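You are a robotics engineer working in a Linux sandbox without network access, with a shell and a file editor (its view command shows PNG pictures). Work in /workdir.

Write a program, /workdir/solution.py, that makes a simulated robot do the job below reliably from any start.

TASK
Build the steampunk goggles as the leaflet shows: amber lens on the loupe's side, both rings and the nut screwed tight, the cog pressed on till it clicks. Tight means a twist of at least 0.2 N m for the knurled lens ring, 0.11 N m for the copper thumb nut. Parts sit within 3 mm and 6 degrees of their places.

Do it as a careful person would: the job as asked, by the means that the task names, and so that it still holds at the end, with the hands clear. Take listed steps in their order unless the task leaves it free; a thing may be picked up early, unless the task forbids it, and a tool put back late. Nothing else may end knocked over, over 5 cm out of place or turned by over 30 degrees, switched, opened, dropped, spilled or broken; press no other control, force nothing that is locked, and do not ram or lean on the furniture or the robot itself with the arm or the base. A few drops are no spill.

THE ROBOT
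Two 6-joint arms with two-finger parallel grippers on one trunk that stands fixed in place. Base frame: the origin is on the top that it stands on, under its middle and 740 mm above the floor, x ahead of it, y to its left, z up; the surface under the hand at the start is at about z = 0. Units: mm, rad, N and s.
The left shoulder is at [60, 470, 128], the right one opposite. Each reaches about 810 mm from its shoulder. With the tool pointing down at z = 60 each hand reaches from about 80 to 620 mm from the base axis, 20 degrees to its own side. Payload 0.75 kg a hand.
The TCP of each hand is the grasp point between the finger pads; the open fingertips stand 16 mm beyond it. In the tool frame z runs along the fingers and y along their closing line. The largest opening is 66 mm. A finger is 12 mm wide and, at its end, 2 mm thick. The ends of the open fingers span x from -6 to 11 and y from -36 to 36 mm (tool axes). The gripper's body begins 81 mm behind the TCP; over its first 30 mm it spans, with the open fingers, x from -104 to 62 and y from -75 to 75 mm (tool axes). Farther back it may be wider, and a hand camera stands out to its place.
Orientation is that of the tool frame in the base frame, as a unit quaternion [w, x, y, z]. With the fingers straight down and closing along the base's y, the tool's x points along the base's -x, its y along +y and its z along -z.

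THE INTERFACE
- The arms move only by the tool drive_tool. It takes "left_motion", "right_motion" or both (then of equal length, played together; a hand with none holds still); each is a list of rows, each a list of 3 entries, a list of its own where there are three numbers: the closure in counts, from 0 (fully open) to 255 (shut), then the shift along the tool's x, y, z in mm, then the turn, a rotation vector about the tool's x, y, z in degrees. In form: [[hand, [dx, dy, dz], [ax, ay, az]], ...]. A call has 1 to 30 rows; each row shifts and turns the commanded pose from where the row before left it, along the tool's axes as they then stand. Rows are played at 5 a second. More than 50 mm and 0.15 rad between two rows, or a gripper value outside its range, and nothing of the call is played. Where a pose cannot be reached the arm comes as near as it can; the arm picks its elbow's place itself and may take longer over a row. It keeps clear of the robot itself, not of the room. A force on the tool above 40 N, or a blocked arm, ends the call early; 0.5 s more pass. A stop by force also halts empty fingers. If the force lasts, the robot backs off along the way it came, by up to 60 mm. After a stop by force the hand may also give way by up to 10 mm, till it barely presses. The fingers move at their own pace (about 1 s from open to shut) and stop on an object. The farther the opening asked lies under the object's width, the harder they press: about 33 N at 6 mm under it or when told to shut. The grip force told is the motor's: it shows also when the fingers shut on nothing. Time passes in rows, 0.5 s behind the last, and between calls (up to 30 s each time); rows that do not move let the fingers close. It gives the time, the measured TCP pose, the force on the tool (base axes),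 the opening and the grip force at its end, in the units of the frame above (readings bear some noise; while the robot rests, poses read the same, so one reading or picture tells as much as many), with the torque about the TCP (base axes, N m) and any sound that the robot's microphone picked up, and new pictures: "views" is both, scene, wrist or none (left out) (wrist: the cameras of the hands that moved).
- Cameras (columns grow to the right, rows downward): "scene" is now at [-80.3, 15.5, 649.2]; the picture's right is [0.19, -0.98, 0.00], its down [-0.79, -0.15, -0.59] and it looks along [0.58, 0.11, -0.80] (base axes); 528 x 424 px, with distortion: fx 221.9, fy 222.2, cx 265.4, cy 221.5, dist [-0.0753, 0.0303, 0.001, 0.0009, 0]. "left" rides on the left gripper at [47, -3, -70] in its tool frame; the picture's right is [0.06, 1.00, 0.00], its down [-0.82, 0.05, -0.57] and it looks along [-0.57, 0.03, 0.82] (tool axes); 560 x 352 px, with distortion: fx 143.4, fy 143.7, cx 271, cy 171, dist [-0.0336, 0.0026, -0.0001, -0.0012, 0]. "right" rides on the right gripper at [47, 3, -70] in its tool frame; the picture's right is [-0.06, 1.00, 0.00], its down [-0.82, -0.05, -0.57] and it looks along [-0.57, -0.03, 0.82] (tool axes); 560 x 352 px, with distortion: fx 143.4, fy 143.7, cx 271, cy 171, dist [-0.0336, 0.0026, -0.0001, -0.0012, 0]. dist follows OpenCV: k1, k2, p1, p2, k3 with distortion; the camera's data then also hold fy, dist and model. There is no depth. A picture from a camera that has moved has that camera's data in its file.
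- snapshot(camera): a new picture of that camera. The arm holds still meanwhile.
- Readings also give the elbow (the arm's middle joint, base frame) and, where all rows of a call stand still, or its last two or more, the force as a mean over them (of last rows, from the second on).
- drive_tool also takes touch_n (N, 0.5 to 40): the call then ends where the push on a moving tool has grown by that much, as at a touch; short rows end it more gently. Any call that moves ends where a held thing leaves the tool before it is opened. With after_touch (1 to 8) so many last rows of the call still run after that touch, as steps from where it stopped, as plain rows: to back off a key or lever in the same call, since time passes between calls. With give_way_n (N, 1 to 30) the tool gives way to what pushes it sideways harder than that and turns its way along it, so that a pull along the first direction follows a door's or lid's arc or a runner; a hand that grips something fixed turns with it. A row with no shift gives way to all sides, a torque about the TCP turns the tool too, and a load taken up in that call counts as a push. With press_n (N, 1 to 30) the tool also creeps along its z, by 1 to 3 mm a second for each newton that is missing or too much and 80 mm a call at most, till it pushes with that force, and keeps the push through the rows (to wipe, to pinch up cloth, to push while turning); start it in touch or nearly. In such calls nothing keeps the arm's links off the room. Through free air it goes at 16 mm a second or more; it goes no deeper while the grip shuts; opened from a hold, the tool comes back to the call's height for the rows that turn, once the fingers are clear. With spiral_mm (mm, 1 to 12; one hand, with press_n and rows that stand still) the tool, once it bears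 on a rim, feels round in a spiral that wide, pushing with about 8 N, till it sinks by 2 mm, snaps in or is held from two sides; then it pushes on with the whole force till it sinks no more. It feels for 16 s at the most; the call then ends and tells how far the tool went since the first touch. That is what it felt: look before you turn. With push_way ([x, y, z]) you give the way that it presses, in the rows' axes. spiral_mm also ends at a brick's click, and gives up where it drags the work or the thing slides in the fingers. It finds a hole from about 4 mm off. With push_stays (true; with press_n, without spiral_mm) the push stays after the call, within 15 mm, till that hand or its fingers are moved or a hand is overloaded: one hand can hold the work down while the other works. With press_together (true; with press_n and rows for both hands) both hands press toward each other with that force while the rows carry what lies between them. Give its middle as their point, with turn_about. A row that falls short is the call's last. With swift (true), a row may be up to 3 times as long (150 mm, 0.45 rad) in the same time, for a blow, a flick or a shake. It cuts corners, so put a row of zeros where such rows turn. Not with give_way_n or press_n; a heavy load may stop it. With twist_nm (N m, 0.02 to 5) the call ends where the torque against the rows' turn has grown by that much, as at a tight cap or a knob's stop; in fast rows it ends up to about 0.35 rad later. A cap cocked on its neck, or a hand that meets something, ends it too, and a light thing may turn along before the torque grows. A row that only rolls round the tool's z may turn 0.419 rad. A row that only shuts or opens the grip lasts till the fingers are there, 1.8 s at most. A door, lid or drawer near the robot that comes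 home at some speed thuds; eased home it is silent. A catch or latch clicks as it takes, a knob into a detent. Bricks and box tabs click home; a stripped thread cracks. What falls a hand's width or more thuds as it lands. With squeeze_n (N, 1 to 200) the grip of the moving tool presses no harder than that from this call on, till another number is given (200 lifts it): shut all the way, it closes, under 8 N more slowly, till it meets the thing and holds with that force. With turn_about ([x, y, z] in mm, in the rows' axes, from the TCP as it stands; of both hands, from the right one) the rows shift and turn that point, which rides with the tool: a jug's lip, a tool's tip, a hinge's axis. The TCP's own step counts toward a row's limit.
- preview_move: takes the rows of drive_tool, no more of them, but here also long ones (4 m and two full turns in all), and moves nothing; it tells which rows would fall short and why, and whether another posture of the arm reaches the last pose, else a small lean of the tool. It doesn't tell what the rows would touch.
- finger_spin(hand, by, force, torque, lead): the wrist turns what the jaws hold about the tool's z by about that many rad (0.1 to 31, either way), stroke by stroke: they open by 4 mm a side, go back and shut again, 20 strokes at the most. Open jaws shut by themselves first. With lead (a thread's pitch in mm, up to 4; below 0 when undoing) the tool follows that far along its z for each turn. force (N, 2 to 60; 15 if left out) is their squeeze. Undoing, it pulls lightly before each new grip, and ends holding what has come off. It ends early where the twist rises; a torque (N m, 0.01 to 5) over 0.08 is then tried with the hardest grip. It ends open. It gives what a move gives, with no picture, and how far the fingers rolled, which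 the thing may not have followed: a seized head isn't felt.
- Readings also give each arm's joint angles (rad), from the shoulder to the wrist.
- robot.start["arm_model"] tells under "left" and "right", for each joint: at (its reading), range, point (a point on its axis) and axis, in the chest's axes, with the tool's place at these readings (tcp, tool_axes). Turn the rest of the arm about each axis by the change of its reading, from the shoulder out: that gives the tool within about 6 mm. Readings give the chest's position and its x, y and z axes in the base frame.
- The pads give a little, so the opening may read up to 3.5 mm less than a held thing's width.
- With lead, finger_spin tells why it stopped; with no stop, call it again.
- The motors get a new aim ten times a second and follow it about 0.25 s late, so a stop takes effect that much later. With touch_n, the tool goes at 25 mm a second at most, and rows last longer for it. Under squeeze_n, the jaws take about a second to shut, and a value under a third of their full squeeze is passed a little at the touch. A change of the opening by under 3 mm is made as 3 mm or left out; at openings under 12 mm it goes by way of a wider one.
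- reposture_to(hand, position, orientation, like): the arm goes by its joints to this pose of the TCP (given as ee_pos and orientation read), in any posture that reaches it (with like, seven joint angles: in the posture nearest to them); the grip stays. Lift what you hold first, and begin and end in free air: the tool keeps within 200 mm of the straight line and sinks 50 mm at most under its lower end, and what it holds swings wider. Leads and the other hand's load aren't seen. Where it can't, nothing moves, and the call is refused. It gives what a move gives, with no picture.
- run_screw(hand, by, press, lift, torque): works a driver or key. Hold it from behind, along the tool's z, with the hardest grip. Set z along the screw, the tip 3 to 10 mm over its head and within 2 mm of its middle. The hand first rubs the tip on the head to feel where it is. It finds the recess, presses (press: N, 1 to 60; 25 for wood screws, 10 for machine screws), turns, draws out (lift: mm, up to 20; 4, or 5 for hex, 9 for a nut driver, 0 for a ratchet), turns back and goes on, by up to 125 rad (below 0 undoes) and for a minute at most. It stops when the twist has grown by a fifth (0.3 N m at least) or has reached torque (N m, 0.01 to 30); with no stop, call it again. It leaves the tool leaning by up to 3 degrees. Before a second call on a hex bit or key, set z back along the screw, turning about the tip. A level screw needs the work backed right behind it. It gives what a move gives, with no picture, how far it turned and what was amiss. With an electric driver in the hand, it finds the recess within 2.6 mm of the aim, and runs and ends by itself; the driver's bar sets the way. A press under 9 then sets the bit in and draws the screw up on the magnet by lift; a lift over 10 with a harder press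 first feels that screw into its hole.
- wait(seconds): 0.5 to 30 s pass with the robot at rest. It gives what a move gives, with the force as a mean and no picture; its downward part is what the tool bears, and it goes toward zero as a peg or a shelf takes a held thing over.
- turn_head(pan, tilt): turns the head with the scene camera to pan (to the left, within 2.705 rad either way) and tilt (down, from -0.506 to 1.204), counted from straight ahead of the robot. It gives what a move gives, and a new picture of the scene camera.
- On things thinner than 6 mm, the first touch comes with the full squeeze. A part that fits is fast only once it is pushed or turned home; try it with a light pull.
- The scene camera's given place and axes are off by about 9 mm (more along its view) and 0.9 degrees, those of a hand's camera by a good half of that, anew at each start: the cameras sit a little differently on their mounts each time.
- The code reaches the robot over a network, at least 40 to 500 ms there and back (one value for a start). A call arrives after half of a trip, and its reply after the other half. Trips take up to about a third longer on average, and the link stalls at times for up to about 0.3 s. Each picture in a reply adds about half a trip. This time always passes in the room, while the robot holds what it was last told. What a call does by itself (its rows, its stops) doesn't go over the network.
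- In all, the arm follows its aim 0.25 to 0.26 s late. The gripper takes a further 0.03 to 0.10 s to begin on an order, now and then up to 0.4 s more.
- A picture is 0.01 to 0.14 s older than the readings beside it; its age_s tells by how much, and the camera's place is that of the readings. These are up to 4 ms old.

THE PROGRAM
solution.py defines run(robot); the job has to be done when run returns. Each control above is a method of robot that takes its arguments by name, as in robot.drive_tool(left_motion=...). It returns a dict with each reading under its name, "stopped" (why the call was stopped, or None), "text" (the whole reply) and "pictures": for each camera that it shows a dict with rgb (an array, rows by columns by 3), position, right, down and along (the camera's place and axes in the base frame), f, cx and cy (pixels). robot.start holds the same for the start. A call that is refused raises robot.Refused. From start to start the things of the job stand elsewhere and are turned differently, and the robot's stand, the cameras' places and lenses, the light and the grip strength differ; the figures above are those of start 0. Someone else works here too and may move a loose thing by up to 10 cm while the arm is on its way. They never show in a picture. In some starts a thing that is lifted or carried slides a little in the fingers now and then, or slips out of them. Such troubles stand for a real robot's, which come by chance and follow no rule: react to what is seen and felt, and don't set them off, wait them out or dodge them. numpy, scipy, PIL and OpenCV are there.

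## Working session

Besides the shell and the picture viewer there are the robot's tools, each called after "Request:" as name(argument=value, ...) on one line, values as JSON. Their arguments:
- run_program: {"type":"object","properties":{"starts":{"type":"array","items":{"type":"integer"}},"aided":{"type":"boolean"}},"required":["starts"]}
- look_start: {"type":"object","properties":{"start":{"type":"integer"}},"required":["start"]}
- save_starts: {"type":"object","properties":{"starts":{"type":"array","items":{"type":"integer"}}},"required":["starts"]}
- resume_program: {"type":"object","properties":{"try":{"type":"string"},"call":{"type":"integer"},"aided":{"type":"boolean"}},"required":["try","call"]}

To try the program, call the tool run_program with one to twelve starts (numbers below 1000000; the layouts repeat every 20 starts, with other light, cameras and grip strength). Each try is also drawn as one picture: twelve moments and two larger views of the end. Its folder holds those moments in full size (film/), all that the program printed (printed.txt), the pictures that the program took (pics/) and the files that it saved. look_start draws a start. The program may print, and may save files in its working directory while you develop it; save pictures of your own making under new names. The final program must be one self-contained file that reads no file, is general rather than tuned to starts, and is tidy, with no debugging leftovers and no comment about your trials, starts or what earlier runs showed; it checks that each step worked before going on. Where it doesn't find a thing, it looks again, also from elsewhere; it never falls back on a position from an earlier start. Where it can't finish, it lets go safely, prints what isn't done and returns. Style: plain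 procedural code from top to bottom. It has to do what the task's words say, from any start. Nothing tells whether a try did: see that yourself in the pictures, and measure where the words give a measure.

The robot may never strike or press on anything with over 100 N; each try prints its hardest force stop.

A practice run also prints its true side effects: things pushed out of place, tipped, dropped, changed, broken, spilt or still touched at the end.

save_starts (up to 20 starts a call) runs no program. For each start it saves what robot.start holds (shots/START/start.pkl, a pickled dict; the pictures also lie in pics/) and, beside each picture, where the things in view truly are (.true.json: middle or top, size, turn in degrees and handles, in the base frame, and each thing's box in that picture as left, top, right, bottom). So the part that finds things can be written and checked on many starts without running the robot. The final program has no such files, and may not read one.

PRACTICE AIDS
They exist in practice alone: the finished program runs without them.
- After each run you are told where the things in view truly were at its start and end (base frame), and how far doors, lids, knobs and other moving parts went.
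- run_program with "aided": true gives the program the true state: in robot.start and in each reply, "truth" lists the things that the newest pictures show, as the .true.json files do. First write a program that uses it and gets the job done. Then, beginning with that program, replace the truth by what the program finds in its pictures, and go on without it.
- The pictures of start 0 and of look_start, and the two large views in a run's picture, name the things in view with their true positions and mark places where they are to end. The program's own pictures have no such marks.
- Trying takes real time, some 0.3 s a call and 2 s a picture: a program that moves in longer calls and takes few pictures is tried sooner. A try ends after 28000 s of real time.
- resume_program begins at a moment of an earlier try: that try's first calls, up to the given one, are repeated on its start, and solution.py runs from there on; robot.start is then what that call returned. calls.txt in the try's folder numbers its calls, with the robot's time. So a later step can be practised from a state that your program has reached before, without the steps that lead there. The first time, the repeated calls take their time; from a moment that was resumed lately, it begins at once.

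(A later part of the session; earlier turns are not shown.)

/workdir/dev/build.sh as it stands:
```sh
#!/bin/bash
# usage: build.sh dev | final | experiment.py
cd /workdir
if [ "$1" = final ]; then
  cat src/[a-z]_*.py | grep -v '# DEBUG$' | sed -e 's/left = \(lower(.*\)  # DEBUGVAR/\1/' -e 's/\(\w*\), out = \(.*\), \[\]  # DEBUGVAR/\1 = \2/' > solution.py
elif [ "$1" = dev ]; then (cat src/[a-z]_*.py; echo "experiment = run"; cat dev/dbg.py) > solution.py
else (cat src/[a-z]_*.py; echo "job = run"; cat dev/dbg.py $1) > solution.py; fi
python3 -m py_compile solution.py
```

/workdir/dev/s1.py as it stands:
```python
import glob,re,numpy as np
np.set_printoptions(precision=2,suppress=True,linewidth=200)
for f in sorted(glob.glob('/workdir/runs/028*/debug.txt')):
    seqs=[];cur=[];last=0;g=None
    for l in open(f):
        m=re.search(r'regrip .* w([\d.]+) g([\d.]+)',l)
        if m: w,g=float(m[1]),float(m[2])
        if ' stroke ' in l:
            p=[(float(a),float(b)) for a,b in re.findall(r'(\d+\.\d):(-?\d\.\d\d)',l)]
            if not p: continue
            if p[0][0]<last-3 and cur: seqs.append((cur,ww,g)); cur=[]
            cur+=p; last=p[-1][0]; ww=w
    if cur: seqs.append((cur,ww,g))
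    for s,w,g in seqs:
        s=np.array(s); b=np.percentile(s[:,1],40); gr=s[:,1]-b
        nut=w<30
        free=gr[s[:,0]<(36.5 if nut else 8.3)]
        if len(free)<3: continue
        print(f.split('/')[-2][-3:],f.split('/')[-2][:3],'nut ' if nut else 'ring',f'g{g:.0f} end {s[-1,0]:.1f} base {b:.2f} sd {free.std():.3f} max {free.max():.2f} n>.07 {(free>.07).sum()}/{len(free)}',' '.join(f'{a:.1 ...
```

View /workdir/v/a.png

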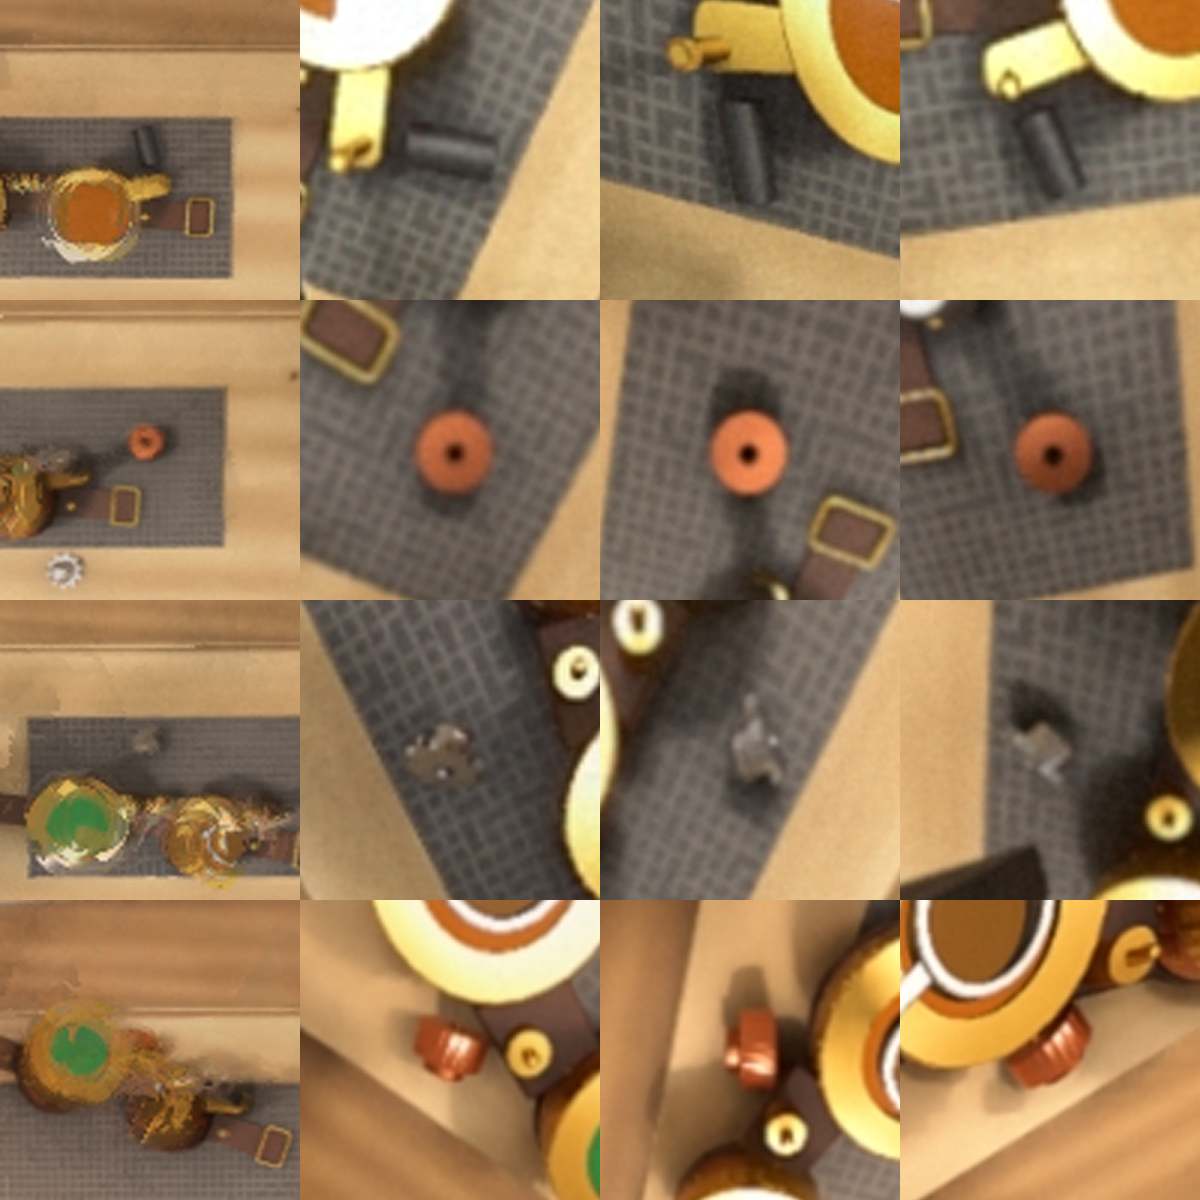

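```bash
cd /workdir && timeout 300 python3 dev/p15.py $(seq 100 119) | grep -c '!!'; dev/build.sh dev && cp -r src src_035
```

```text
0
```

Request:
run_program(starts=[262,264,266,267,269,270,271,273,275,277])

```text
start 262: the program ran to its end; ended at 1002 s after 703 calls; force stops 0; side effects: none; picture: runs/035_start262/film.png
truly, at the start (base frame, mm): goggle frame middle [220.0, 25.0, 38.0], turned -90.0 degrees; green goggle lens middle [371.0, -33.0, 5.0], turned -80.0 degrees; amber goggle lens middle [154.0, 209.0, 14.0], turned -122.0 degrees; black loupe spacer middle [283.0, -33.0, 22.0], turned -137.0 degrees; swing loupe middle [181.0, -205.0, 13.0], turned -88.0 degrees; knurled lens ring middle [308.0, 256.0, 16.0], turned 18.0 degrees; knurled lens ring middle [170.0, 290.0, 16.0], turned -90.0 degrees; copper thumb nut middle [338.0, -209.0, 7.0], turned 178.0 degrees; silver brow cog middle [128.0, -192.0, 16.0], turned 21.0 degrees; goggles leaflet middle [524.0, 38.0, 133.0], turned -88.0 degrees; goggles project board middle [220.0, 25.0, 11.0], turned -90.0 degrees
truly, at the end (base frame, mm): goggle frame middle [221.0, 25.0, 38.0], turned -93.0 degrees; green goggle lens middle [223.0, 65.0, 41.0], turned -61.0 degrees; amber goggle lens middle [219.0, -15.0, 41.0], turned -133.0 degrees; black loupe spacer middle [239.0, -57.0, 37.0], turned -98.0 degrees; swing loupe middle [227.0, -33.0, 54.0], turned 115.0 degrees; knurled lens ring middle [219.0, -15.0, 41.0], turned 84.0 degrees; knurled lens ring middle [223.0, 65.0, 41.0], turned 93.0 degrees; copper thumb nut middle [239.0, -58.0, 65.0], turned 161.0 degrees; silver brow cog middle [236.0, 25.0, 47.0], turned 64.0 degrees; ball of twine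 middle [545.0, -655.0, 35.0], turned 90.0 degrees; tall glass middle [547.0, 703.0, 75.0], turned 90.0 degrees
The goggles are built.

start 264: the program ran to its end; ended at 1602 s after 881 calls; force stops 0; side effects: none; picture: runs/035_start264/film.png
truly, at the start (base frame, mm): goggle frame middle [315.0, -21.0, 38.0], turned -99.0 degrees; green goggle lens middle [423.0, 58.0, 5.0], turned -90.0 degrees; amber goggle lens middle [220.0, 67.0, 14.0], turned 139.0 degrees; black loupe spacer middle [387.0, -291.0, 13.0], turned 162.0 degrees; swing loupe middle [146.0, -208.0, 9.0], turned -10.0 degrees; knurled lens ring middle [361.0, 157.0, 16.0], turned -169.0 degrees; knurled lens ring middle [210.0, 231.0, 16.0], turned -176.0 degrees; copper thumb nut middle [340.0, -372.0, 16.0], turned 46.0 degrees; silver brow cog middle [226.0, -198.0, 17.0], turned 81.0 degrees; goggles project board middle [270.0, -75.0, 11.0], turned -90.0 degrees; goggles leaflet middle [572.0, -108.0, 133.0], turned -92.0 degrees
truly, at the end (base frame, mm): goggle frame middle [281.0, 21.0, 38.0], turned -94.0 degrees; green goggle lens middle [284.0, 60.0, 41.0], turned -98.0 degrees; amber goggle lens middle [278.0, -19.0, 41.0], turned 90.0 degrees; black loupe spacer middle [296.0, -62.0, 37.0], turned -125.0 degrees; swing loupe middle [286.0, -37.0, 54.0], turned 111.0 degrees; knurled lens ring middle [283.0, 60.0, 41.0], turned -22.0 degrees; knurled lens ring middle [277.0, -19.0, 41.0], turned 0.0 degrees; copper thumb nut middle [296.0, -63.0, 65.0], turned 1.0 degrees; silver brow cog middle [295.0, 19.0, 47.0], turned 119.0 degrees; art brush middle [575.0, 599.0, 126.0], turned -162.0 degrees; art brush middle [582.0, 590.0, 125.0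], turned -176.0 degrees; tall glass middle [596.0, 604.0, 75.0], turned 90.0 degrees; goggles project board middle [271.0, -74.0, 11.0], turned -90.0 degrees
Trouble: the loupe is not where it was.
The goggles are built.

start 266: the program ran to its end; ended at 1142 s after 755 calls; force stops 0; side effects: none; picture: runs/035_start266/film.png
truly, at the start (base frame, mm): goggle frame middle [299.0, -80.0, 38.0], turned -140.0 degrees; green goggle lens middle [295.0, 193.0, 14.0], turned 167.0 degrees; amber goggle lens middle [209.0, 93.0, 14.0], turned 104.0 degrees; black loupe spacer middle [313.0, -218.0, 22.0], turned -22.0 degrees; swing loupe middle [219.0, -289.0, 13.0], turned -72.0 degrees; knurled lens ring middle [306.0, 288.0, 16.0], turned -169.0 degrees; knurled lens ring middle [194.0, 284.0, 15.0], turned -45.0 degrees; copper thumb nut middle [306.0, -288.0, 16.0], turned -48.0 degrees; silver brow cog middle [150.0, -146.0, 7.0], turned 13.0 degrees; goggles leaflet middle [559.0, 25.0, 133.0], turned -93.0 degrees; goggles project board middle [270.0, -25.0, 11.0], turned -90.0 degrees
truly, at the end (base frame, mm): goggle frame middle [248.0, 31.0, 38.0], turned -100.0 degrees; green goggle lens middle [255.0, 70.0, 41.0], turned 134.0 degrees; amber goggle lens middle [241.0, -8.0, 41.0], turned 74.0 degrees; black loupe spacer middle [255.0, -54.0, 37.0], turned 10.0 degrees; swing loupe middle [247.0, -28.0, 54.0], turned 108.0 degrees; knurled lens ring middle [241.0, -9.0, 41.0], turned -95.0 degrees; knurled lens ring middle [255.0, 70.0, 41.0], turned 60.0 degrees; copper thumb nut middle [256.0, -54.0, 65.0], turned -99.0 degrees; silver brow cog middle [263.0, 28.0, 47.0], turned 98.0 degrees; art brush middle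 [575.0, 649.0, 126.0], turned -162.0 degrees; art brush middle [582.0, 640.0, 125.0], turned -176.0 degrees; tall glass middle [596.0, 654.0, 75.0], turned 90.0 degrees; ball of twine middle [595.0, -705.0, 35.0], turned 90.0 degrees
The goggles are built.

start 267: the program ran to its end; ended at 1287 s after 898 calls; force stops 0; side effects: none; picture: runs/035_start267/film.png
truly, at the start (base frame, mm): goggle frame middle [358.0, -35.0, 37.0], turned 97.0 degrees; green goggle lens middle [290.0, 196.0, 14.0], turned -18.0 degrees; amber goggle lens middle [150.0, 144.0, 9.0], turned 136.0 degrees; black loupe spacer middle [384.0, 118.0, 13.0], turned -1.0 degrees; swing loupe middle [188.0, -258.0, 13.0], turned 139.0 degrees; knurled lens ring middle [276.0, 288.0, 16.0], turned -107.0 degrees; knurled lens ring middle [160.0, 277.0, 13.0], turned 124.0 degrees; copper thumb nut middle [390.0, -257.0, 7.0], turned -114.0 degrees; silver brow cog middle [200.0, -47.0, 16.0], turned -52.0 degrees; goggles project board middle [270.0, -25.0, 11.0], turned -90.0 degrees; goggles leaflet middle [568.0, 10.0, 133.0], turned -90.0 degrees
truly, at the end (base frame, mm): goggle frame middle [226.0, 40.0, 38.0], turned -100.0 degrees; green goggle lens middle [233.0, 80.0, 41.0], turned -48.0 degrees; amber goggle lens middle [220.0, 1.0, 41.0], turned 152.0 degrees; black loupe spacer middle [234.0, -44.0, 37.0], turned -30.0 degrees; swing loupe middle [226.0, -18.0, 54.0], turned 106.0 degrees; knurled lens ring middle [220.0, 1.0, 41.0], turned -7.0 degrees; knurled lens ring middle [233.0, 80.0, 41.0], turned -58.0 degrees; copper thumb nut middle [234.0, -44.0, 65.0], turned -134.0 degrees; silver brow cog middle [241.0, 38.0, 47.0],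 turned -51.0 degrees; art brush middle [575.0, 649.0, 126.0], turned -162.0 degrees; art brush middle [582.0, 640.0, 125.0], turned -176.0 degrees; tall glass middle [596.0, 654.0, 75.0], turned 90.0 degrees
Trouble: the fingers missed the cog.
Trouble: the right hand was held up: stopped in row 1 (right hand): the held thing left the tool; the commanded pose is now the measured one.
The goggles are built.

start 269: the program ran to its end; ended at 1132 s after 785 calls; force stops 0; side effects: none; picture: runs/035_start269/film.png
truly, at the start (base frame, mm): goggle frame middle [192.0, -67.0, 38.0], turned -147.0 degrees; green goggle lens middle [200.0, 124.0, 14.0], turned 6.0 degrees; amber goggle lens middle [120.0, 155.0, 14.0], turned -90.0 degrees; black loupe spacer middle [279.0, -205.0, 13.0], turned -169.0 degrees; swing loupe middle [159.0, -241.0, 13.0], turned 154.0 degrees; knurled lens ring middle [206.0, 278.0, 16.0], turned 103.0 degrees; knurled lens ring middle [81.0, 232.0, 16.0], turned -40.0 degrees; copper thumb nut middle [308.0, -312.0, 7.0], turned -98.0 degrees; silver brow cog middle [115.0, -183.0, 16.0], turned -23.0 degrees; goggles leaflet middle [457.0, -78.0, 133.0], turned -85.0 degrees; goggles project board middle [170.0, -25.0, 11.0], turned -90.0 degrees
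truly, at the end (base frame, mm): goggle frame middle [225.0, -30.0, 38.0], turned -93.0 degrees; green goggle lens middle [228.0, 9.0, 40.0], turned 44.0 degrees; amber goggle lens middle [223.0, -70.0, 41.0], turned -71.0 degrees; black loupe spacer middle [243.0, -113.0, 36.0], turned -134.0 degrees; swing loupe middle [232.0, -88.0, 54.0], turned 112.0 degrees; knurled lens ring middle [223.0, -70.0, 41.0], turned -109.0 degrees; knurled lens ring middle [227.0, 10.0, 41.0], turned 143.0 degrees; copper thumb nut middle [243.0, -113.0, 64.0], turned -136.0 degrees; silver brow cog middle [240.0, -31.0, 47.0], turned 69.0 degrees; tall glass middle [497.0, 653.0, 75.0], turned 90.0 degrees; ball of twine middle [495.0, -705.0, 35.0], turned 90.0 degrees
Trouble: the green lens is not where it was.
The goggles are built.

start 270: the program ran to its end; ended at 1208 s after 851 calls; force stops 0; side effects: none; picture: runs/035_start270/film.png
truly, at the start (base frame, mm): goggle frame middle [314.0, 50.0, 38.0], turned -74.0 degrees; green goggle lens middle [423.0, -197.0, 5.0], turned 108.0 degrees; amber goggle lens middle [220.0, 155.0, 14.0], turned -90.0 degrees; black loupe spacer middle [406.0, -74.0, 13.0], turned 6.0 degrees; swing loupe middle [240.0, -194.0, 13.0], turned 75.0 degrees; knurled lens ring middle [342.0, 288.0, 16.0], turned 5.0 degrees; knurled lens ring middle [156.0, 246.0, 13.0], turned -136.0 degrees; copper thumb nut middle [389.0, -315.0, 7.0], turned -124.0 degrees; silver brow cog middle [173.0, -200.0, 16.0], turned 61.0 degrees; goggles project board middle [270.0, -25.0, 11.0], turned -90.0 degrees; goggles leaflet middle [564.0, -8.0, 133.0], turned -90.0 degrees
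truly, at the end (base frame, mm): goggle frame middle [232.0, 41.0, 38.0], turned -118.0 degrees; green goggle lens middle [250.0, 76.0, 41.0], turned -101.0 degrees; amber goggle lens middle [213.0, 6.0, 41.0], turned -112.0 degrees; black loupe spacer middle [212.0, -42.0, 37.0], turned 19.0 degrees; swing loupe middle [212.0, -14.0, 54.0], turned 89.0 degrees; knurled lens ring middle [213.0, 5.0, 41.0], turned 103.0 degrees; knurled lens ring middle [251.0, 76.0, 41.0], turned -42.0 degrees; copper thumb nut middle [212.0, -42.0, 65.0], turned -147.0 degrees; silver brow cog middle [245.0, 34.0, 47.0], turned 9.0 degrees; art brush middle [575.0, 649.0, 126.0], turned -162.0 degrees; art brush middle [582.0, 640.0, 125.0], turned -176.0 degrees; tall glass middle [596.0, 654.0, 75.0], turned 90.0 degrees
Trouble: the green lens is not where it was.
The goggles are built.

start 271: the program ran to its end; ended at 1286 s after 805 calls; force stops 0; side effects: none; picture: runs/035_start271/film.png
truly, at the start (base frame, mm): goggle frame middle [328.0, -75.0, 37.0], turned 130.0 degrees; green goggle lens middle [419.0, 157.0, 5.0], turned 135.0 degrees; amber goggle lens middle [192.0, 165.0, 14.0], turned 81.0 degrees; black loupe spacer middle [305.0, -231.0, 22.0], turned 40.0 degrees; swing loupe middle [162.0, -208.0, 13.0], turned 45.0 degrees; knurled lens ring middle [315.0, 291.0, 14.0], turned 10.0 degrees; knurled lens ring middle [182.0, 245.0, 16.0], turned -132.0 degrees; copper thumb nut middle [502.0, -261.0, 7.0], turned 18.0 degrees; silver brow cog middle [183.0, -109.0, 16.0], turned 138.0 degrees; goggles project board middle [266.0, -30.0, 11.0], turned -91.0 degrees; goggles leaflet middle [574.0, 7.0, 133.0], turned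 -91.0 degrees
truly, at the end (base frame, mm): goggle frame middle [233.0, 18.0, 38.0], turned -96.0 degrees; green goggle lens middle [237.0, 57.0, 41.0], turned 107.0 degrees; amber goggle lens middle [229.0, -22.0, 41.0], turned 73.0 degrees; black loupe spacer middle [246.0, -66.0, 37.0], turned 87.0 degrees; swing loupe middle [237.0, -40.0, 54.0], turned 109.0 degrees; knurled lens ring middle [229.0, -22.0, 41.0], turned 106.0 degrees; knurled lens ring middle [237.0, 58.0, 41.0], turned 38.0 degrees; copper thumb nut middle [246.0, -66.0, 65.0], turned -161.0 degrees; silver brow cog middle [248.0, 16.0, 47.0], turned 157.0 degrees; art brush middle [575.0, 649.0, 126.0], turned -162.0 degrees; art brush middle [582.0, 640.0, 125.0], turned -176.0 degrees; tall glass middle [597.0, 653.0, 75.0], turned 90.0 degrees
Trouble: the fingers missed the cog.
The goggles are built.

start 273: the program ran to its end; ended at 1148 s after 854 calls; force stops 0; side effects: none; picture: runs/035_start273/film.png
truly, at the start (base frame, mm): goggle frame middle [170.0, -25.0, 38.0], turned -90.0 degrees; green goggle lens middle [250.0, -2.0, 14.0], turned -93.0 degrees; amber goggle lens middle [156.0, 136.0, 14.0], turned 25.0 degrees; black loupe spacer middle [244.0, -172.0, 22.0], turned -104.0 degrees; swing loupe middle [151.0, -324.0, 13.0], turned 93.0 degrees; knurled lens ring middle [271.0, 277.0, 13.0], turned 166.0 degrees; knurled lens ring middle [53.0, 271.0, 13.0], turned 63.0 degrees; copper thumb nut middle [311.0, -286.0, 7.0], turned -145.0 degrees; silver brow cog middle [108.0, -66.0, 17.0], turned 96.0 degrees; goggles leaflet middle [462.0, -69.0, 133.0], turned -93.0 degrees; goggles project board middle [170.0, -25.0, 11.0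], turned -90.0 degrees
truly, at the end (base frame, mm): goggle frame middle [173.0, -24.0, 38.0], turned -91.0 degrees; green goggle lens middle [173.0, 16.0, 41.0], turned -74.0 degrees; amber goggle lens middle [171.0, -64.0, 41.0], turned 82.0 degrees; black loupe spacer middle [192.0, -107.0, 37.0], turned -64.0 degrees; swing loupe middle [181.0, -82.0, 54.0], turned 116.0 degrees; knurled lens ring middle [172.0, -64.0, 41.0], turned -173.0 degrees; knurled lens ring middle [173.0, 16.0, 41.0], turned -174.0 degrees; copper thumb nut middle [193.0, -107.0, 65.0], turned -127.0 degrees; silver brow cog middle [188.0, -25.0, 47.0], turned 14.0 degrees; tall glass middle [497.0, 653.0, 75.0], turned 90.0 degrees; ball of twine middle [495.0, -705.0, 35.0], turned 90.0 degrees; goggles leaflet middle [462.0, -69.0, 133.0], turned -93.0 degrees
Trouble: the fingers missed the cog.
The goggles are built.

start 275: the program ran to its end; ended at 1131 s after 802 calls; force stops 0; side effects: none; picture: runs/035_start275/film.png
truly, at the start (base frame, mm): goggle frame middle [254.0, 19.0, 38.0], turned 12.0 degrees; green goggle lens middle [337.0, 223.0, 5.0], turned -13.0 degrees; amber goggle lens middle [182.0, 121.0, 15.0], turned -56.0 degrees; black loupe spacer middle [339.0, -187.0, 13.0], turned 82.0 degrees; swing loupe middle [115.0, -125.0, 13.0], turned 71.0 degrees; knurled lens ring middle [311.0, 331.0, 13.0], turned 173.0 degrees; knurled lens ring middle [150.0, 330.0, 16.0], turned -147.0 degrees; copper thumb nut middle [230.0, -233.0, 16.0], turned 41.0 degrees; silver brow cog middle [175.0, -71.0, 17.0], turned 21.0 degrees; goggles project board middle [217.0, 29.0, 11.0], turned -90.0 degrees; goggles leaflet middle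 [521.0, -39.0, 133.0], turned -92.0 degrees
truly, at the end (base frame, mm): goggle frame middle [237.0, 16.0, 38.0], turned -98.0 degrees; green goggle lens middle [243.0, 56.0, 41.0], turned -85.0 degrees; amber goggle lens middle [232.0, -23.0, 41.0], turned -82.0 degrees; black loupe spacer middle [248.0, -68.0, 37.0], turned 113.0 degrees; swing loupe middle [239.0, -41.0, 54.0], turned 109.0 degrees; knurled lens ring middle [242.0, 56.0, 41.0], turned -90.0 degrees; knurled lens ring middle [232.0, -23.0, 41.0], turned 50.0 degrees; copper thumb nut middle [248.0, -68.0, 65.0], turned 3.0 degrees; silver brow cog middle [252.0, 14.0, 47.0], turned 52.0 degrees; ball of twine middle [545.0, -655.0, 35.0], turned 90.0 degrees; tall glass middle [547.0, 703.0, 75.0], turned 90.0 degrees
The goggles are built.

start 277: the program ran to its end; ended at 1442 s after 910 calls; force stops 0; side effects: none; picture: runs/035_start277/film.png
truly, at the start (base frame, mm): goggle frame middle [350.0, -98.0, 37.0], turned 1.0 degrees; green goggle lens middle [276.0, 69.0, 15.0], turned -170.0 degrees; amber goggle lens middle [198.0, 151.0, 14.0], turned -76.0 degrees; black loupe spacer middle [369.0, -195.0, 22.0], turned 134.0 degrees; swing loupe middle [245.0, -191.0, 13.0], turned 25.0 degrees; knurled lens ring middle [332.0, 297.0, 14.0], turned 94.0 degrees; knurled lens ring middle [238.0, 268.0, 16.0], turned -77.0 degrees; copper thumb nut middle [298.0, -327.0, 16.0], turned -113.0 degrees; silver brow cog middle [211.0, -290.0, 16.0], turned 150.0 degrees; goggles project board middle [270.0, -25.0, 11.0], turned -90.0 degrees; goggles leaflet middle [580.0, -25.0, 133.0], turned -90.0 degrees
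truly, at the end (base frame, mm): goggle frame middle [244.0, -17.0, 38.0], turned -78.0 degrees; green goggle lens middle [235.0, 22.0, 41.0], turned -121.0 degrees; amber goggle lens middle [253.0, -56.0, 41.0], turned -85.0 degrees; black loupe spacer middle [283.0, -93.0, 37.0], turned 176.0 degrees; swing loupe middle [265.0, -71.0, 54.0], turned 130.0 degrees; knurled lens ring middle [252.0, -56.0, 41.0], turned -132.0 degrees; knurled lens ring middle [235.0, 22.0, 41.0], turned 81.0 degrees; copper thumb nut middle [283.0, -93.0, 65.0], turned -131.0 degrees; silver brow cog middle [258.0, -14.0, 47.0], turned -155.0 degrees; art brush middle [575.0, 649.0, 126.0], turned -162.0 degrees; art brush middle [582.0, 640.0, 125.0], turned -176.0 degrees; tall glass middle [597.0, 653.0, 75.0], turned 90.0 degrees
Trouble: the first ring is not where it was.
The goggles are built.
```

```bash
cd /workdir; grep -H NOROUTE runs/035*/debug.txt | cut -c1-200; sed -i 's/028\*/035*/' dev/s1.py; python3 dev/s1.py | cut -c1-200; for r in 267 271 273; do echo == $r; awk '/PLAN cog/{f=1} f' runs/035_start$r/debug.txt | grep -vE "judged|calibration|^[0-9]*s     " | sed -e 's/  */ /g; s/\[ /[/g; s/ \]/]/g' | cut -c1-210; done
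```

```text
262 035 ring g33 end 9.4 base 0.14 sd 0.034 max 0.07 n>.07 0/17 8.7:0.03 9.0:0.06 9.0:0.09 9.1:0.19 9.2:0.19 9.3:0.21 9.4:0.35 9.4:0.37
262 035 ring g33 end 10.9 base 0.17 sd 0.030 max 0.04 n>.07 0/15 9.8:0.03 10.1:0.02 10.3:0.02 10.6:0.14 10.6:0.21 10.7:0.27 10.8:0.29 10.9:0.39
262 035 nut  g33 end 38.8 base 0.15 sd 0.029 max 0.05 n>.07 0/42 38.1:0.11 38.2:0.11 38.3:0.14 38.4:0.14 38.5:0.17 38.6:0.06 38.7:0.09 38.8:0.23
264 035 ring g33 end 9.5 base 0.17 sd 0.035 max 0.04 n>.07 0/15 8.8:0.04 9.1:0.10 9.1:0.17 9.2:0.25 9.3:0.27 9.4:0.29 9.5:0.26 9.5:0.47
264 035 ring g33 end 9.6 base 0.13 sd 0.020 max 0.03 n>.07 0/15 9.1:0.11 9.1:0.21 9.2:0.17 9.3:0.33 9.4:0.32 9.5:0.32 9.5:0.26 9.6:0.55
264 035 nut  g33 end 38.8 base 0.11 sd 0.027 max 0.05 n>.07 0/41 37.5:0.01 37.8:-0.01 38.1:0.04 38.4:0.16 38.5:0.16 38.6:0.23 38.7:0.20 38.8:0.29
266 035 ring g25 end 9.7 base 0.16 sd 0.030 max 0.03 n>.07 0/15 9.1:0.18 9.2:0.16 9.3:0.29 9.4:0.31 9.4:0.29 9.5:0.24 9.6:0.25 9.7:0.23
266 035 ring g25 end 9.7 base 0.13 sd 0.035 max 0.05 n>.07 0/15 9.0:-0.03 9.2:0.12 9.3:0.15 9.4:0.23 9.5:0.31 9.5:0.33 9.6:0.34 9.7:0.55
266 035 nut  g25 end 38.6 base 0.10 sd 0.032 max 0.06 n>.07 0/41 37.5:0.05 37.8:0.07 38.1:0.14 38.2:0.14 38.3:0.18 38.4:0.16 38.5:0.15 38.6:0.18
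267 035 ring g33 end 9.5 base 0.13 sd 0.032 max 0.05 n>.07 0/15 8.6:-0.00 8.8:-0.03 9.1:0.11 9.1:0.15 9.2:0.23 9.3:0.25 9.4:0.28 9.5:0.51
267 035 ring g33 end 10.1 base 0.13 sd 0.026 max 0.03 n>.07 0/15 9.1:0.00 9.3:-0.02 9.6:0.02 9.8:0.16 9.9:0.13 10.0:0.31 10.0:0.32 10.1:0.48
267 035 nut  g33 end 38.7 base 0.10 sd 0.025 max 0.05 n>.07 0/41 37.8:0.04 38.1:0.13 38.2:0.15 38.3:0.17 38.4:0.18 38.5:0.20 38.6:0.05 38.7:0.23
269 035 ring g32 end 9.4 base 0.14 sd 0.036 max 0.10 n>.07 1/16 7.8:-0.02 8.1:0.05 8.3:-0.02 8.6:-0.03 8.8:-0.02 9.1:0.07 9.3:0.27 9.4:0.40
269 035 ring g33 end 10.1 base 0.16 sd 0.028 max 0.03 n>.07 0/16 9.3:-0.06 9.6:0.11 9.7:0.15 9.8:0.20 9.8:0.27 9.9:0.34 10.0:0.35 10.1:0.58
269 035 nut  g33 end 38.8 base 0.13 sd 0.032 max 0.05 n>.07 0/41 38.1:0.15 38.2:0.19 38.3:0.16 38.4:0.04 38.5:0.22 38.6:0.04 38.7:0.19 38.8:0.20
270 035 ring g32 end 9.9 base 0.16 sd 0.035 max 0.06 n>.07 0/17 9.0:0.00 9.2:0.06 9.5:0.16 9.5:0.31 9.6:0.30 9.7:0.28 9.8:0.29 9.9:0.62
270 035 ring g33 end 9.7 base 0.13 sd 0.026 max 0.05 n>.07 0/15 8.8:-0.02 9.1:0.05 9.3:0.15 9.4:0.17 9.5:0.33 9.5:0.32 9.6:0.35 9.7:0.42
270 035 nut  g32 end 39.8 base 0.11 sd 0.025 max 0.06 n>.07 0/41 39.1:0.09 39.2:0.10 39.3:-0.06 39.4:0.08 39.5:0.03 39.6:0.13 39.7:0.20 39.8:0.28
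271 035 ring g28 end 9.5 base 0.14 sd 0.018 max 0.03 n>.07 0/15 8.6:0.01 8.8:0.05 9.1:0.09 9.1:0.19 9.2:0.30 9.3:0.29 9.4:0.28 9.5:0.36
271 035 ring g28 end 9.8 base 0.16 sd 0.028 max 0.04 n>.07 0/15 9.1:0.05 9.3:0.24 9.4:0.29 9.5:0.26 9.5:0.18 9.6:0.29 9.7:0.33 9.8:0.49
271 035 nut  g29 end 38.7 base 0.12 sd 0.024 max 0.05 n>.07 0/41 37.8:-0.01 38.1:0.12 38.2:0.17 38.3:0.18 38.4:0.18 38.5:0.14 38.6:0.03 38.7:0.20
273 035 ring g32 end 9.4 base 0.12 sd 0.038 max 0.06 n>.07 0/15 8.5:0.02 8.8:0.00 9.0:0.12 9.1:0.15 9.2:0.19 9.3:0.28 9.4:0.32 9.4:0.52
273 035 ring g33 end 9.6 base 0.16 sd 0.035 max 0.03 n>.07 0/15 8.6:0.00 8.8:-0.02 9.1:0.02 9.3:0.29 9.4:0.30 9.5:0.34 9.5:0.28 9.6:0.38
273 035 nut  g33 end 38.5 base 0.12 sd 0.029 max 0.06 n>.07 0/41 38.7:0.26 37.5:0.03 37.8:0.09 37.9:0.05 38.0:0.07 38.3:0.15 38.4:0.21 38.5:0.26
275 035 ring g33 end 9.6 base 0.17 sd 0.032 max 0.05 n>.07 0/17 9.0:0.10 9.1:0.14 9.2:0.19 9.3:0.29 9.4:0.29 9.4:0.33 9.5:0.34 9.6:0.65
275 035 ring g33 end 9.5 base 0.12 sd 0.027 max 0.06 n>.07 0/15 8.1:-0.03 8.3:-0.05 8.6:-0.04 8.8:0.03 9.1:0.02 9.3:0.21 9.4:0.29 9.5:0.37
275 035 nut  g32 end 38.9 base 0.12 sd 0.034 max 0.03 n>.07 0/41 38.2:0.08 38.3:0.07 38.4:0.03 38.5:0.11 38.6:0.10 38.7:0.17 38.8:0.18 38.9:0.25
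277 035 ring g23 end 9.5 base 0.17 sd 0.037 max 0.05 n>.07 0/15 8.0:0.01 8.3:-0.02 8.5:-0.05 8.8:-0.02 9.0:0.06 9.3:0.25 9.4:0.31 9.5:0.52
277 035 ring g23 end 9.4 base 0.14 sd 0.031 max 0.04 n>.07 0/15 8.3:0.00 8.6:-0.01 8.8:-0.06 9.1:0.11 9.1:0.20 9.2:0.17 9.3:0.29 9.4:0.39
277 035 nut  g23 end 38.8 base 0.11 sd 0.029 max 0.06 n>.07 0/41 38.1:0.10 38.2:0.09 38.3:0.11 38.4:0.14 38.5:0.13 38.6:-0.02 38.7:0.10 38.8:0.15
== 267
298s PLAN cog right 1.7 [320. 0. 10.] 0.0
310s cog seen [1.03 0.13 0.37 0.71 -0.26 0.03] 0.52
317s gripped [0.68 0.18 1.51] F[1.5 4. 2.] M[-0.1 -0.02 -0.08] w20.3 g33.1 []
317s TROUBLE the fingers missed the cog
390s FOUND {'fra': (247, 32, 10, 0), 'spa': (399, 112, 0, 0), 'lou': (220, -281, 9, 0), 'nut': (402, -264, 0, 0), 'cog': (212, -52, 9, 0)}
390s PLAN cog right 1.6 [320. 0. 10.] 0.0
410s cog seen [0.47 0.06 0.57 0.61 -0.24 0.02] 0.53
414s gripped [1.18 1.08 0.71] F[0.3 -3.7 4.2] M[0. -0.05 0.08] w12.5 g33.3 []
415s held cog [0. -0. 0. 0. -0. -0.]
420s held cog [0. -0. 0. 0. -0. -0.]
432s set down 0.4 F[-0.6 0. 6.4] M[-0.16 0.08 0.08] w12.5 g33.0 []
461s hold 8.5 [1.02 0.2 2.22 1.08 0.35 0.] F[-0.3 1.9 8.9] M[0.18 0.19 0.03] w0.0 g26.0 []
469s frame 0.6 [0. -0.18 0.72 0.08 0.05 -0.33] 0.41
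469s frame 2 [-0.1 -0.16 0.73 0.05 0.03 -0.52] 0.41
469s frame 5 [-0.11 -0.16 0.73 0.05 0.03 -0.54] 0.41
474s regrip [-0.4 -0.57 -0.18] F[0.7 -2.2 -0.6] M[0.15 -0.07 0.05] w55.6 g32.6 []
491s stroke 0.8:0.13 1.6:0.11 2.4:0.06 3.2:0.13 4.0:0.10 4.8:0.13 5.5:0.14 [-0.25 -0.32 2.13] 55.9
501s frame 0.6 [0.11 0.04 0.68 -0.01 0.06 -0.2] 0.43
501s frame 2 [1.79 -0.11 0.98 -0.01 0. 1.96] 0.42
501s frame 5 [0.09 0.04 0.7 -0. 0.05 -0.28] 0.43
506s regrip [-0.21 -0.49 -0.52] F[1.8 -3.9 0.7] M[0.07 0.09 -0.02] w55.6 g33.4 []
529s stroke 6.3:0.16 6.5:0.18 6.8:0.15 7.0:0.17 7.3:0.11 7.5:0.09 7.8:0.15 8.1:0.16 8.3:0.16 8.6:0.13 8.8:0.10 9.1:0.24 9.1:0.28 9.2:0.36 9.3:0.38 9.4:0.41 9.5:0.64 [-0.38 0.36 1.42] 55.6
541s frame 0.6 [0.72 -0.04 0.85 -0.09 0.17 0.19] 0.45
541s frame 2 [0.89 -0.05 0.96 -0.13 0.1 0.29] 0.45
541s frame 5 [0.97 -0.06 1.05 -0.16 0.1 0.34] 0.45
541s seated second ring [-0.08 -0.02 -0.05 -0.24 1.07 0.] 0.69
564s hold 5.6 [0.79 0.08 2.4 1.27 0.49 -0.37] F[-0.9 -3.1 11.] M[-0.23 0.22 0.31] w0.0 g18.3 []
576s frame 0.6 [-0.35 0.37 1.3 -0.43 -0.07 0.53] 0.32
576s frame 2 [-0.83 0.34 1.32 -0.44 -0.04 -0.1] 0.32
576s frame 5 [-0.25 0.59 1. -0.35 -0.02 0.81] 0.33
583s regrip [0.93 -0.32 -1.52] F[3.2 8.9 -0.4] M[-0.02 -0.03 0.05] w55.6 g32.7 []
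600s stroke 0.8:0.10 1.6:0.09 2.4:0.15 3.2:0.11 4.0:0.14 4.8:0.12 5.5:0.09 [-0.02 0.51 3.33] 55.4
610s frame 0.6 [-0.13 0.36 1.22 -0.54 0.09 -0.92] 0.48
610s frame 2 [-0.31 0.47 1.06 -0.41 0.13 -1.14] 0.48
610s frame 5 [-0.27 0.44 1.1 -0.44 0.12 -1.1] 0.48
616s regrip [0.09 0.25 -0.03] F[-0.9 -8.2 0.8] M[0.26 -0.04 0.04] w55.6 g33.0 []
643s stroke 6.3:0.09 6.5:0.14 6.8:0.16 7.0:0.11 7.3:0.13 7.5:0.15 7.8:0.16 8.1:0.16 8.3:0.14 8.6:0.13 8.8:0.11 9.1:0.13 9.3:0.11 9.6:0.15 9.8:0.29 9.9:0.26 10.0:0.44 10.0:0.45 10.1:0.61 [2.96 -0.33 2.45] 55.6
654s frame 0.6 [-2.02 0.3 0.47 -0.01 0.13 -2.3] 0.46
654s frame 2 [-2.13 0.35 0.42 -0.02 0.18 -2.47] 0.46
654s frame 5 [-2.14 0.36 0.42 -0.03 0.19 -2.48] 0.46
654s seated first ring [-0.58 0.01 0.42 -0.6 1.53 0.] 0.48
654s PLAN spacer left 0.2 seat 0.0
668s spacer seen [-0.02 0.32 0.7 -0.39 -0.09 0.] 0.55
674s gripped [0.57 -0.66 0.14] F[-0.2 0.8 5.2] M[0.06 0.04 0.1] w12.7 g33.0 []
675s held spacer [-0.49 0.06 -0.09 -0.01 -0.09 -0.09] 0.53/1 0.34/6 0.13/0 0.13/0
680s held spacer [-0.39 -0.05 -0.04 -0.02 -0.05 0.07] 0.39/0 0.20/5 0.11/0 0.11/0
680s frame 0.6 [0.05 0.11 0.57 0.03 0.02 -0.23] 0.63
689s held spacer [-0.34 -0.07 -0.06 -0.05 -0.01 0.1] 0.33/0 0.05/2 0.10/0 0.10/0
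689s frame 0.6 [0.03 -0.08 -0.13 0.12 0.07 0.21] 0.5
698s hover [0.44 0.18 0.87]
721s lowered -0.5 [0.04 -0.46 0.51] F[-0.2 -1.6 8.9] M[0.24 -0.06 0.11] w12.7 g32.8 []
727s frame 0.6 [-0.22 0.94 -0.07 0.11 0.01 -0.15] 0.38
727s frame 2 [-0.22 1.01 -0.01 0.13 0.03 -0.18] 0.38
727s frame 5 [-0.22 1.01 -0.01 0.13 0.03 -0.19] 0.38
727s seated spacer [0.16 0.27 0.05 1.05 -0.18 0.] 0.3
727s PLAN loupe right 0.6 seat 0.0
742s loupe seen [-0.01 -0.21 0.39 -0.33 -0.83 0.07] 0.57
750s gripped [-0.57 -0.37 -0.21] F[-2.8 -1.8 0.2] M[0.09 -0.04 0.06] w12.5 g33.2 []
752s held loupe [0.13 0. 4.5 -0. 0. 0.] 0.08/0 0.25/0 0.28/0 0.27/0
753s TROUBLE the right hand was held up: stopped in row 1 (right hand): the held thing left the tool; the commanded pose is now the measured one
855s rummaged loupe [202.02 -259.18] [220.47 -285.66 9.45] 2 0.67
855s FOUND {'fra': (244, 34, 10, 0), 'lou': (221, -286, 9, 0), 'nut': (402, -264, 0, 0), 'cog': (321, 3, 10, 0)}
855s PLAN loupe right 0.5 seat 0.0
873s loupe seen [0.13 0.09 0.57 -0.28 -0.9 -0.24] 0.63
877s gripped [-0.59 0.53 0.41] F[-0.1 -0.5 3.2] M[0.1 -0.08 0.12] w12.5 g33.0 []
878s held loupe [-0.74 -0.05 -0.23 -0.01 -0.09 4.02] 0.57/4 0.34/9 0.36/1 0.34/1
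884s held loupe [-0.56 0.04 -0.06 0.11 0.33 4.76] 0.68/4 0.60/11 0.30/5 0.31/3
884s frame 0.6 [-0.46 0.04 0.32 -0.03 0.08 0.03] 0.46
884s frame 2 [-0.53 0.04 0.32 -0.03 0.11 0.07] 0.46
884s frame 5 [-0.53 0.04 0.32 -0.02 0.11 0.08] 0.46
888s held loupe [-0.58 0.03 -0.1 0.13 0.23 4.81] 0.66/4 0.56/12 0.28/6 0.31/4
888s frame 0.6 [0.29 -0.28 0.63 -0.14 -0.01 -0.01] 0.51
893s hover [-0.49 0.06 -0.92]
907s lowered -0.1 [0.04 -0.65 0.09] F[-0.9 -4.7 7.7] M[-0.05 0.05 0.11] w12.5 g33.0 []
911s frame 0.6 [-0.01 0.28 0.78 -0.26 -0.14 -0.1] 0.5
911s seated loupe [0.2 0.16 0.89 -1.23 -1.51 -0.02] 0.53
911s PLAN nut right 0.1 seat 0.01
918s nut seen [0.35 0.04 0.25 -0.1 0.07 -0.] 0.46
924s gripped [0.12 0.11 -0.8] F[1.9 1.9 0.3] M[-0.07 0.04 0.03] w20.8 g33.0 []
924s held nut [-0.34 0.05 0.02 -0. 0.07 -0.06] 0.45/0 0.41/7 0.24/11 0.09/1
930s held nut [-0.23 0.16 0.05 0.02 0.11 -0.18] 0.60/0 0.57/7 0.41/10 0.05/1
930s frame 0.6 [0.01 0.06 0.46 -0.08 0.16 0.21] 0.53
934s held nut [-0.26 0.16 0.02 0.07 0.06 -0.18] 0.58/1 0.53/6 0.40/10 0.29/14
934s frame 0.6 [-0.32 -0.17 0.64 0.03 0.18 0.08] 0.39
934s frame 2 [-0.35 -0.18 0.64 0.03 0.2 0.1] 0.39
938s hover [0.54 -0.04 0.17]
946s lowered 0.4 [0.09 0.08 -0.39] F[-1.5 -5.4 8.1] M[0.15 0.01 0.09] w20.8 g33.6 []
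951s frame 0.6 [0.06 -0.27 0.29 0.09 0.02 -0.39] 0.41
951s frame 2 [0.15 -0.32 0.3 0.05 -0.02 -0.48] 0.41
951s frame 5 [0.16 -0.33 0.29 0.04 -0.02 -0.48] 0.41
951s seated nut [-0.43 0.01 0.35 0.13 0.1 -0.] 0.52
980s hold 5.9 [0.77 0.09 2.38 1.2 0.53 -0.36] F[-0.9 -0.3 13.6] M[-0.22 0.38 0.11] w0.0 g23.9 []
991s frame 0.6 [-0.81 0.16 0.94 -0.43 0.14 -0.48] 0.41
991s frame 2 [-0.9 0.24 0.83 -0.39 0.2 -0.53] 0.41
991s frame 5 [-0.89 0.24 0.83 -0.38 0.2 -0.53] 0.41
997s regrip [-0.18 -0.32 0.] F[-2.1 -5.8 1.] M[0.02 -0.03 0.07] w20.5 g32.8 []
1011s stroke 1.3:0.10 2.6:0.12 3.9:0.09 5.2:0.08 5.5:0.12 [0.06 0.43 2.13] 20.3
1019s frame 0.6 [0.29 -0.21 1.88 -0.67 -0.1 -0.4] 0.39
1019s frame 2 [0.33 -0.19 1.9 -0.63 -0.11 -0.45] 0.39
1019s frame 5 [0.36 -0.16 1.93 -0.6 -0.12 -0.48] 0.39
1024s regrip [-0.54 -0.8 0.57] F[1.6 2.6 2.9] M[-0.07 0.11 0.08] w20.8 g32.6 []
1038s stroke 6.8:0.09 8.1:0.11 9.4:0.10 10.7:0.09 11.0:0.07 [0.28 -0.55 1.99] 20.8
1046s frame 0.6 [-0.33 -0.12 2.1 -0.62 -0.22 -0.32] 0.39
1046s frame 2 [-0.33 -0.09 2.1 -0.59 -0.19 -0.36] 0.39
1046s frame 5 [-0.33 -0.08 2.1 -0.59 -0.19 -0.36] 0.39
1051s regrip [-0.45 -0.79 0.57] F[0.4 3.2 3.6] M[-0.05 0.06 0.05] w20.3 g33.0 []
1066s stroke 12.3:0.14 13.6:0.11 14.9:0.06 16.2:0.10 16.5:0.09 [0.24 -0.47 2.49] 20.3
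1074s frame 0.6 [-0.54 0.39 1.79 -0.64 -0.18 -0.3] 0.37
1074s frame 2 [-0.62 0.5 1.68 -0.57 -0.15 -0.34] 0.37
1074s frame 5 [-0.59 0.46 1.73 -0.59 -0.15 -0.34] 0.37
1081s regrip [0.28 -0.08 -0.14] F[-2.3 -4.6 -0.7] M[-0.02 -0.18 0.08] w20.8 g32.9 []
1095s stroke 17.8:0.08 19.1:0.13 20.4:0.15 21.7:0.08 22.0:0.13 [0.65 0.24 0.48] 20.8
1103s frame 0.6 [-0.58 -0.24 1.53 -0.57 -0.16 -0.45] 0.36
1103s frame 2 [-0.62 -0.21 1.49 -0.54 -0.12 -0.49] 0.36
1103s frame 5 [-0.69 -0.1 1.38 -0.49 -0.09 -0.51] 0.35
1105s regrip [0.22 -0.13 -0.81] F[1.3 3.4 -1.] M[-0.1 -0.02 -0.03] w20.3 g33.2 []
1119s stroke 23.3:0.12 24.6:0.07 25.9:0.09 27.2:0.09 27.5:0.14 [0.22 1.23 2.24] 20.3
1128s frame 0.6 [-0.35 0.2 1.76 -0.55 -0.21 -0.34] 0.36
1128s frame 2 [-0.44 0.28 1.62 -0.5 -0.17 -0.34] 0.35
1128s frame 5 [-0.34 0.29 1.76 -0.47 -0.18 -0.43] 0.36
1132s regrip [0.67 0.17 0.43] F[-1.5 -4.3 -0.6] M[-0.09 -0.13 -0.05] w20.8 g32.5 []
1146s stroke 28.8:0.07 30.1:0.12 31.4:0.08 32.7:0.14 33.0:0.11 [0.3 1.08 1.43] 20.8
1155s frame 0.6 [-0.25 0.17 1.95 -0.52 -0.23 -0.27] 0.37
1155s frame 2 [-0.27 0.22 1.94 -0.48 -0.21 -0.31] 0.37
1155s frame 5 [-0.28 0.22 1.93 -0.48 -0.21 -0.31] 0.37
1159s regrip [-1.22 -1.28 0.08] F[-0.4 -1.1 1.1] M[-0.09 0.01 0.06] w20.3 g32.9 []
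1191s stroke 33.3:0.08 33.6:0.13 33.9:0.10 34.2:0.10 34.5:0.09 34.8:0.07 35.1:0.14 35.4:0.07 35.7:0.11 36.0:0.04 36.3:0.12 36.6:0.10 36.9:0.12 37.2:0.11 37.5:0.10 37.8:0.14 38.1:0.23 38.2:0.25 38.3:0.27 38.4:0.
1200s frame 0.6 [-1.08 -0.05 1.62 -0.54 -0.15 -0.69] 0.38
1200s frame 2 [-1.16 0.01 1.58 -0.51 -0.06 -0.76] 0.38
1200s frame 5 [-1.16 0.01 1.59 -0.51 -0.05 -0.76] 0.38
1203s regrip [-0.02 -0.52 -0.77] F[0.3 1.2 -0.6] M[-0.21 -0.03 0.07] w20.5 g32.9 []
1205s stroke 38.6:0.15 38.7:0.33 [0.78 -0.91 -0.37] 20.3
1217s frame 0.6 [-1.03 -0.27 0.53 0.05 0.07 -0.36] 0.4
1217s frame 2 [-1.12 -0.23 0.48 0.06 0.14 -0.39] 0.4
1217s frame 5 [-1.12 -0.23 0.48 0.06 0.15 -0.39] 0.4
1217s seated nut [-0.03 0.13 0.07 -0.05 0.33 -0.] 0.47
1224s frame 0.6 [0.29 -0.25 0.96 -0.1 0.01 -0.22] 0.37
1224s frame 2 [0.33 -0.26 0.98 -0.11 -0. -0.25] 0.37
1224s frame 5 [0.34 -0.26 0.98 -0.11 -0. -0.25] 0.37
1224s loupe -1.3 [0.09 -0.08 -0.31 0.04 0.23 -1.21] 0.37
1224s PLAN cog left 0.5 seat 0.0
1240s cog seen [0.21 0.26 0.88 0.17 -0.06 -0.] 0.56
1245s gripped [1.48 -0.61 1.81] F[-2. 5.9 3.5] M[-0.06 -0.05 0.09] w13.0 g33.0 []
1246s held cog [0. -0. 0. 0. -0. -0.]
1251s held cog [0. -0. 0. 0. -0. -0.]
1251s frame 0.6 [0.21 0.25 0.4 -0.02 0.07 -0.1] 0.5
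1253s held cog [0. -0. 0. 0. -0. -0.]
1253s frame 0.6 [-0.28 0.08 0.88 0.14 0.03 -0.08] 0.5
1254s hover [0.09 0.38 0.35]
1263s lowered -1.4 [-0.9 -1.14 1.42] F[4.2 -9.5 -0.6] M[0.15 0.13 0.09] w13.0 g33.3 []
1269s press 7:7.5/-0.3 10:11.5/-0.4 13:13.9/-0.6 16:20.6/-1.6heard: snap
1274s frame 0.6 [0.13 0.42 0.99 0.02 -0.02 -0.16] 0.48
1274s frame 2 [0.14 0.44 1. 0.04 -0.02 -0.17] 0.48
1274s frame 5 [0.14 0.44 1. 0.04 -0.02 -0.17] 0.48
1274s seated cog [-0.12 0.04 -0.16 1.06 0.93 -0.] 0.59
== 271
1111s PLAN cog right 0.5 seat 0.0
1122s cog seen [0.97 0.04 -0.07 -0.02 -0.26 -0.01] 0.58
1127s gripped [0.97 -0.57 1.35] F[0.1 1. 2.3] M[0.09 -0.12 -0.09] w20.5 g28.2 []
1127s TROUBLE the fingers missed the cog
1214s FOUND {'fra': (235, 18, 10, 0), 'cog': (185, -109, 9, 0)}
1214s PLAN cog right 0.5 seat 0.0
1230s cog seen [0.33 0.15 -0.57 0.2 -0.14 0.01] 0.54
1238s gripped [-0.09 0.48 -0.71] F[-1.9 -4.6 0.4] M[0.1 0.02 -0.05] w13.0 g28.6 []
1239s held cog [0. 0. 0. 0. -0. 0.]
1245s held cog [0. 0. 0. 0. -0. 0.]
1245s frame 0.6 [0.14 -0.41 0.51 0.1 0.05 -0.03] 0.54
1249s held cog [0. 0. 0. 0. -0. 0.]
1249s frame 0.6 [-0.18 0.37 -0.13 0.06 0.02 0.18] 0.48
1249s frame 2 [-0.2 0.39 -0.12 0.1 0.02 0.2] 0.48
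1255s hover [-0.02 0.16 -0.33]
1262s lowered -1.8 [0.28 -0.05 1.79] F[6.2 13.8 -0.6] M[-0.06 0.01 0.13] w13.0 g28.4 []
1268s press 7:5.0/-1.7 10:13.9/-2.0 13:17.1/-2.7heard: snap
1273s frame 0.6 [-0.21 -0.19 -0.27 0.08 -0.01 -0.04] 0.45
1273s frame 2 [-0.22 -0.2 -0.25 0.07 0.01 -0.03] 0.45
1273s frame 5 [-0.22 -0.19 -0.25 0.07 0. -0.04] 0.45
1273s seated cog [0.56 0.43 0.33 0.77 -0.36 -0.] 0.43
== 273
997s PLAN cog right 5.1 seat 0.4
1006s cog seen [0.35 1.67 -0.88 -0.06 -0.17 -0.01] 0.67
1012s gripped [0.78 0.47 0.27] F[-2. -5.5 1.4] M[0.01 -0.12 0.06] w20.2 g32.8 []
1012s TROUBLE the fingers missed the cog
1082s FOUND {'fra': (147, -23, 10, 0), 'cog': (83, -67, 9, 0)}
1082s PLAN cog right 5.4 seat 0.4
1098s cog seen [0.64 0.73 -0.81 0.13 -0.21 0.01] 0.69
1107s gripped [1.27 -0.59 -0.73] F[2.3 6.2 2.2] M[-0.06 0.08 0.08] w13.0 g33.4 []
1108s held cog [0. -0. 0. -0. 0. -0.]
1114s held cog [0. -0. 0. -0. 0. -0.]
1114s frame 0.6 [0.43 0.33 0.13 0.13 0.12 -0.] 0.53
1116s held cog [0. -0. 0. -0. 0. -0.]
1116s frame 0.6 [0.18 -0.16 0.68 0.18 0.04 -0.21] 0.52
1118s hover [0.17 0.25 0.49]
1127s lowered -2.4 [0.04 1.57 2.36] F[-0.9 -0.1 2.3] M[0.09 -0.15 0.06] w13.0 g33.2 []
1132s press 7:6.0/-2.1 10:11.7/-2.4 13:12.6/-2.6 16:15.4/-3.4heard: snap
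1137s frame 0.6 [0.19 -0.38 1.3 0.13 -0.05 0.19] 0.54
1137s seated cog [0.19 0.05 -1.21 0.72 -0.46 -0.] 0.79
```

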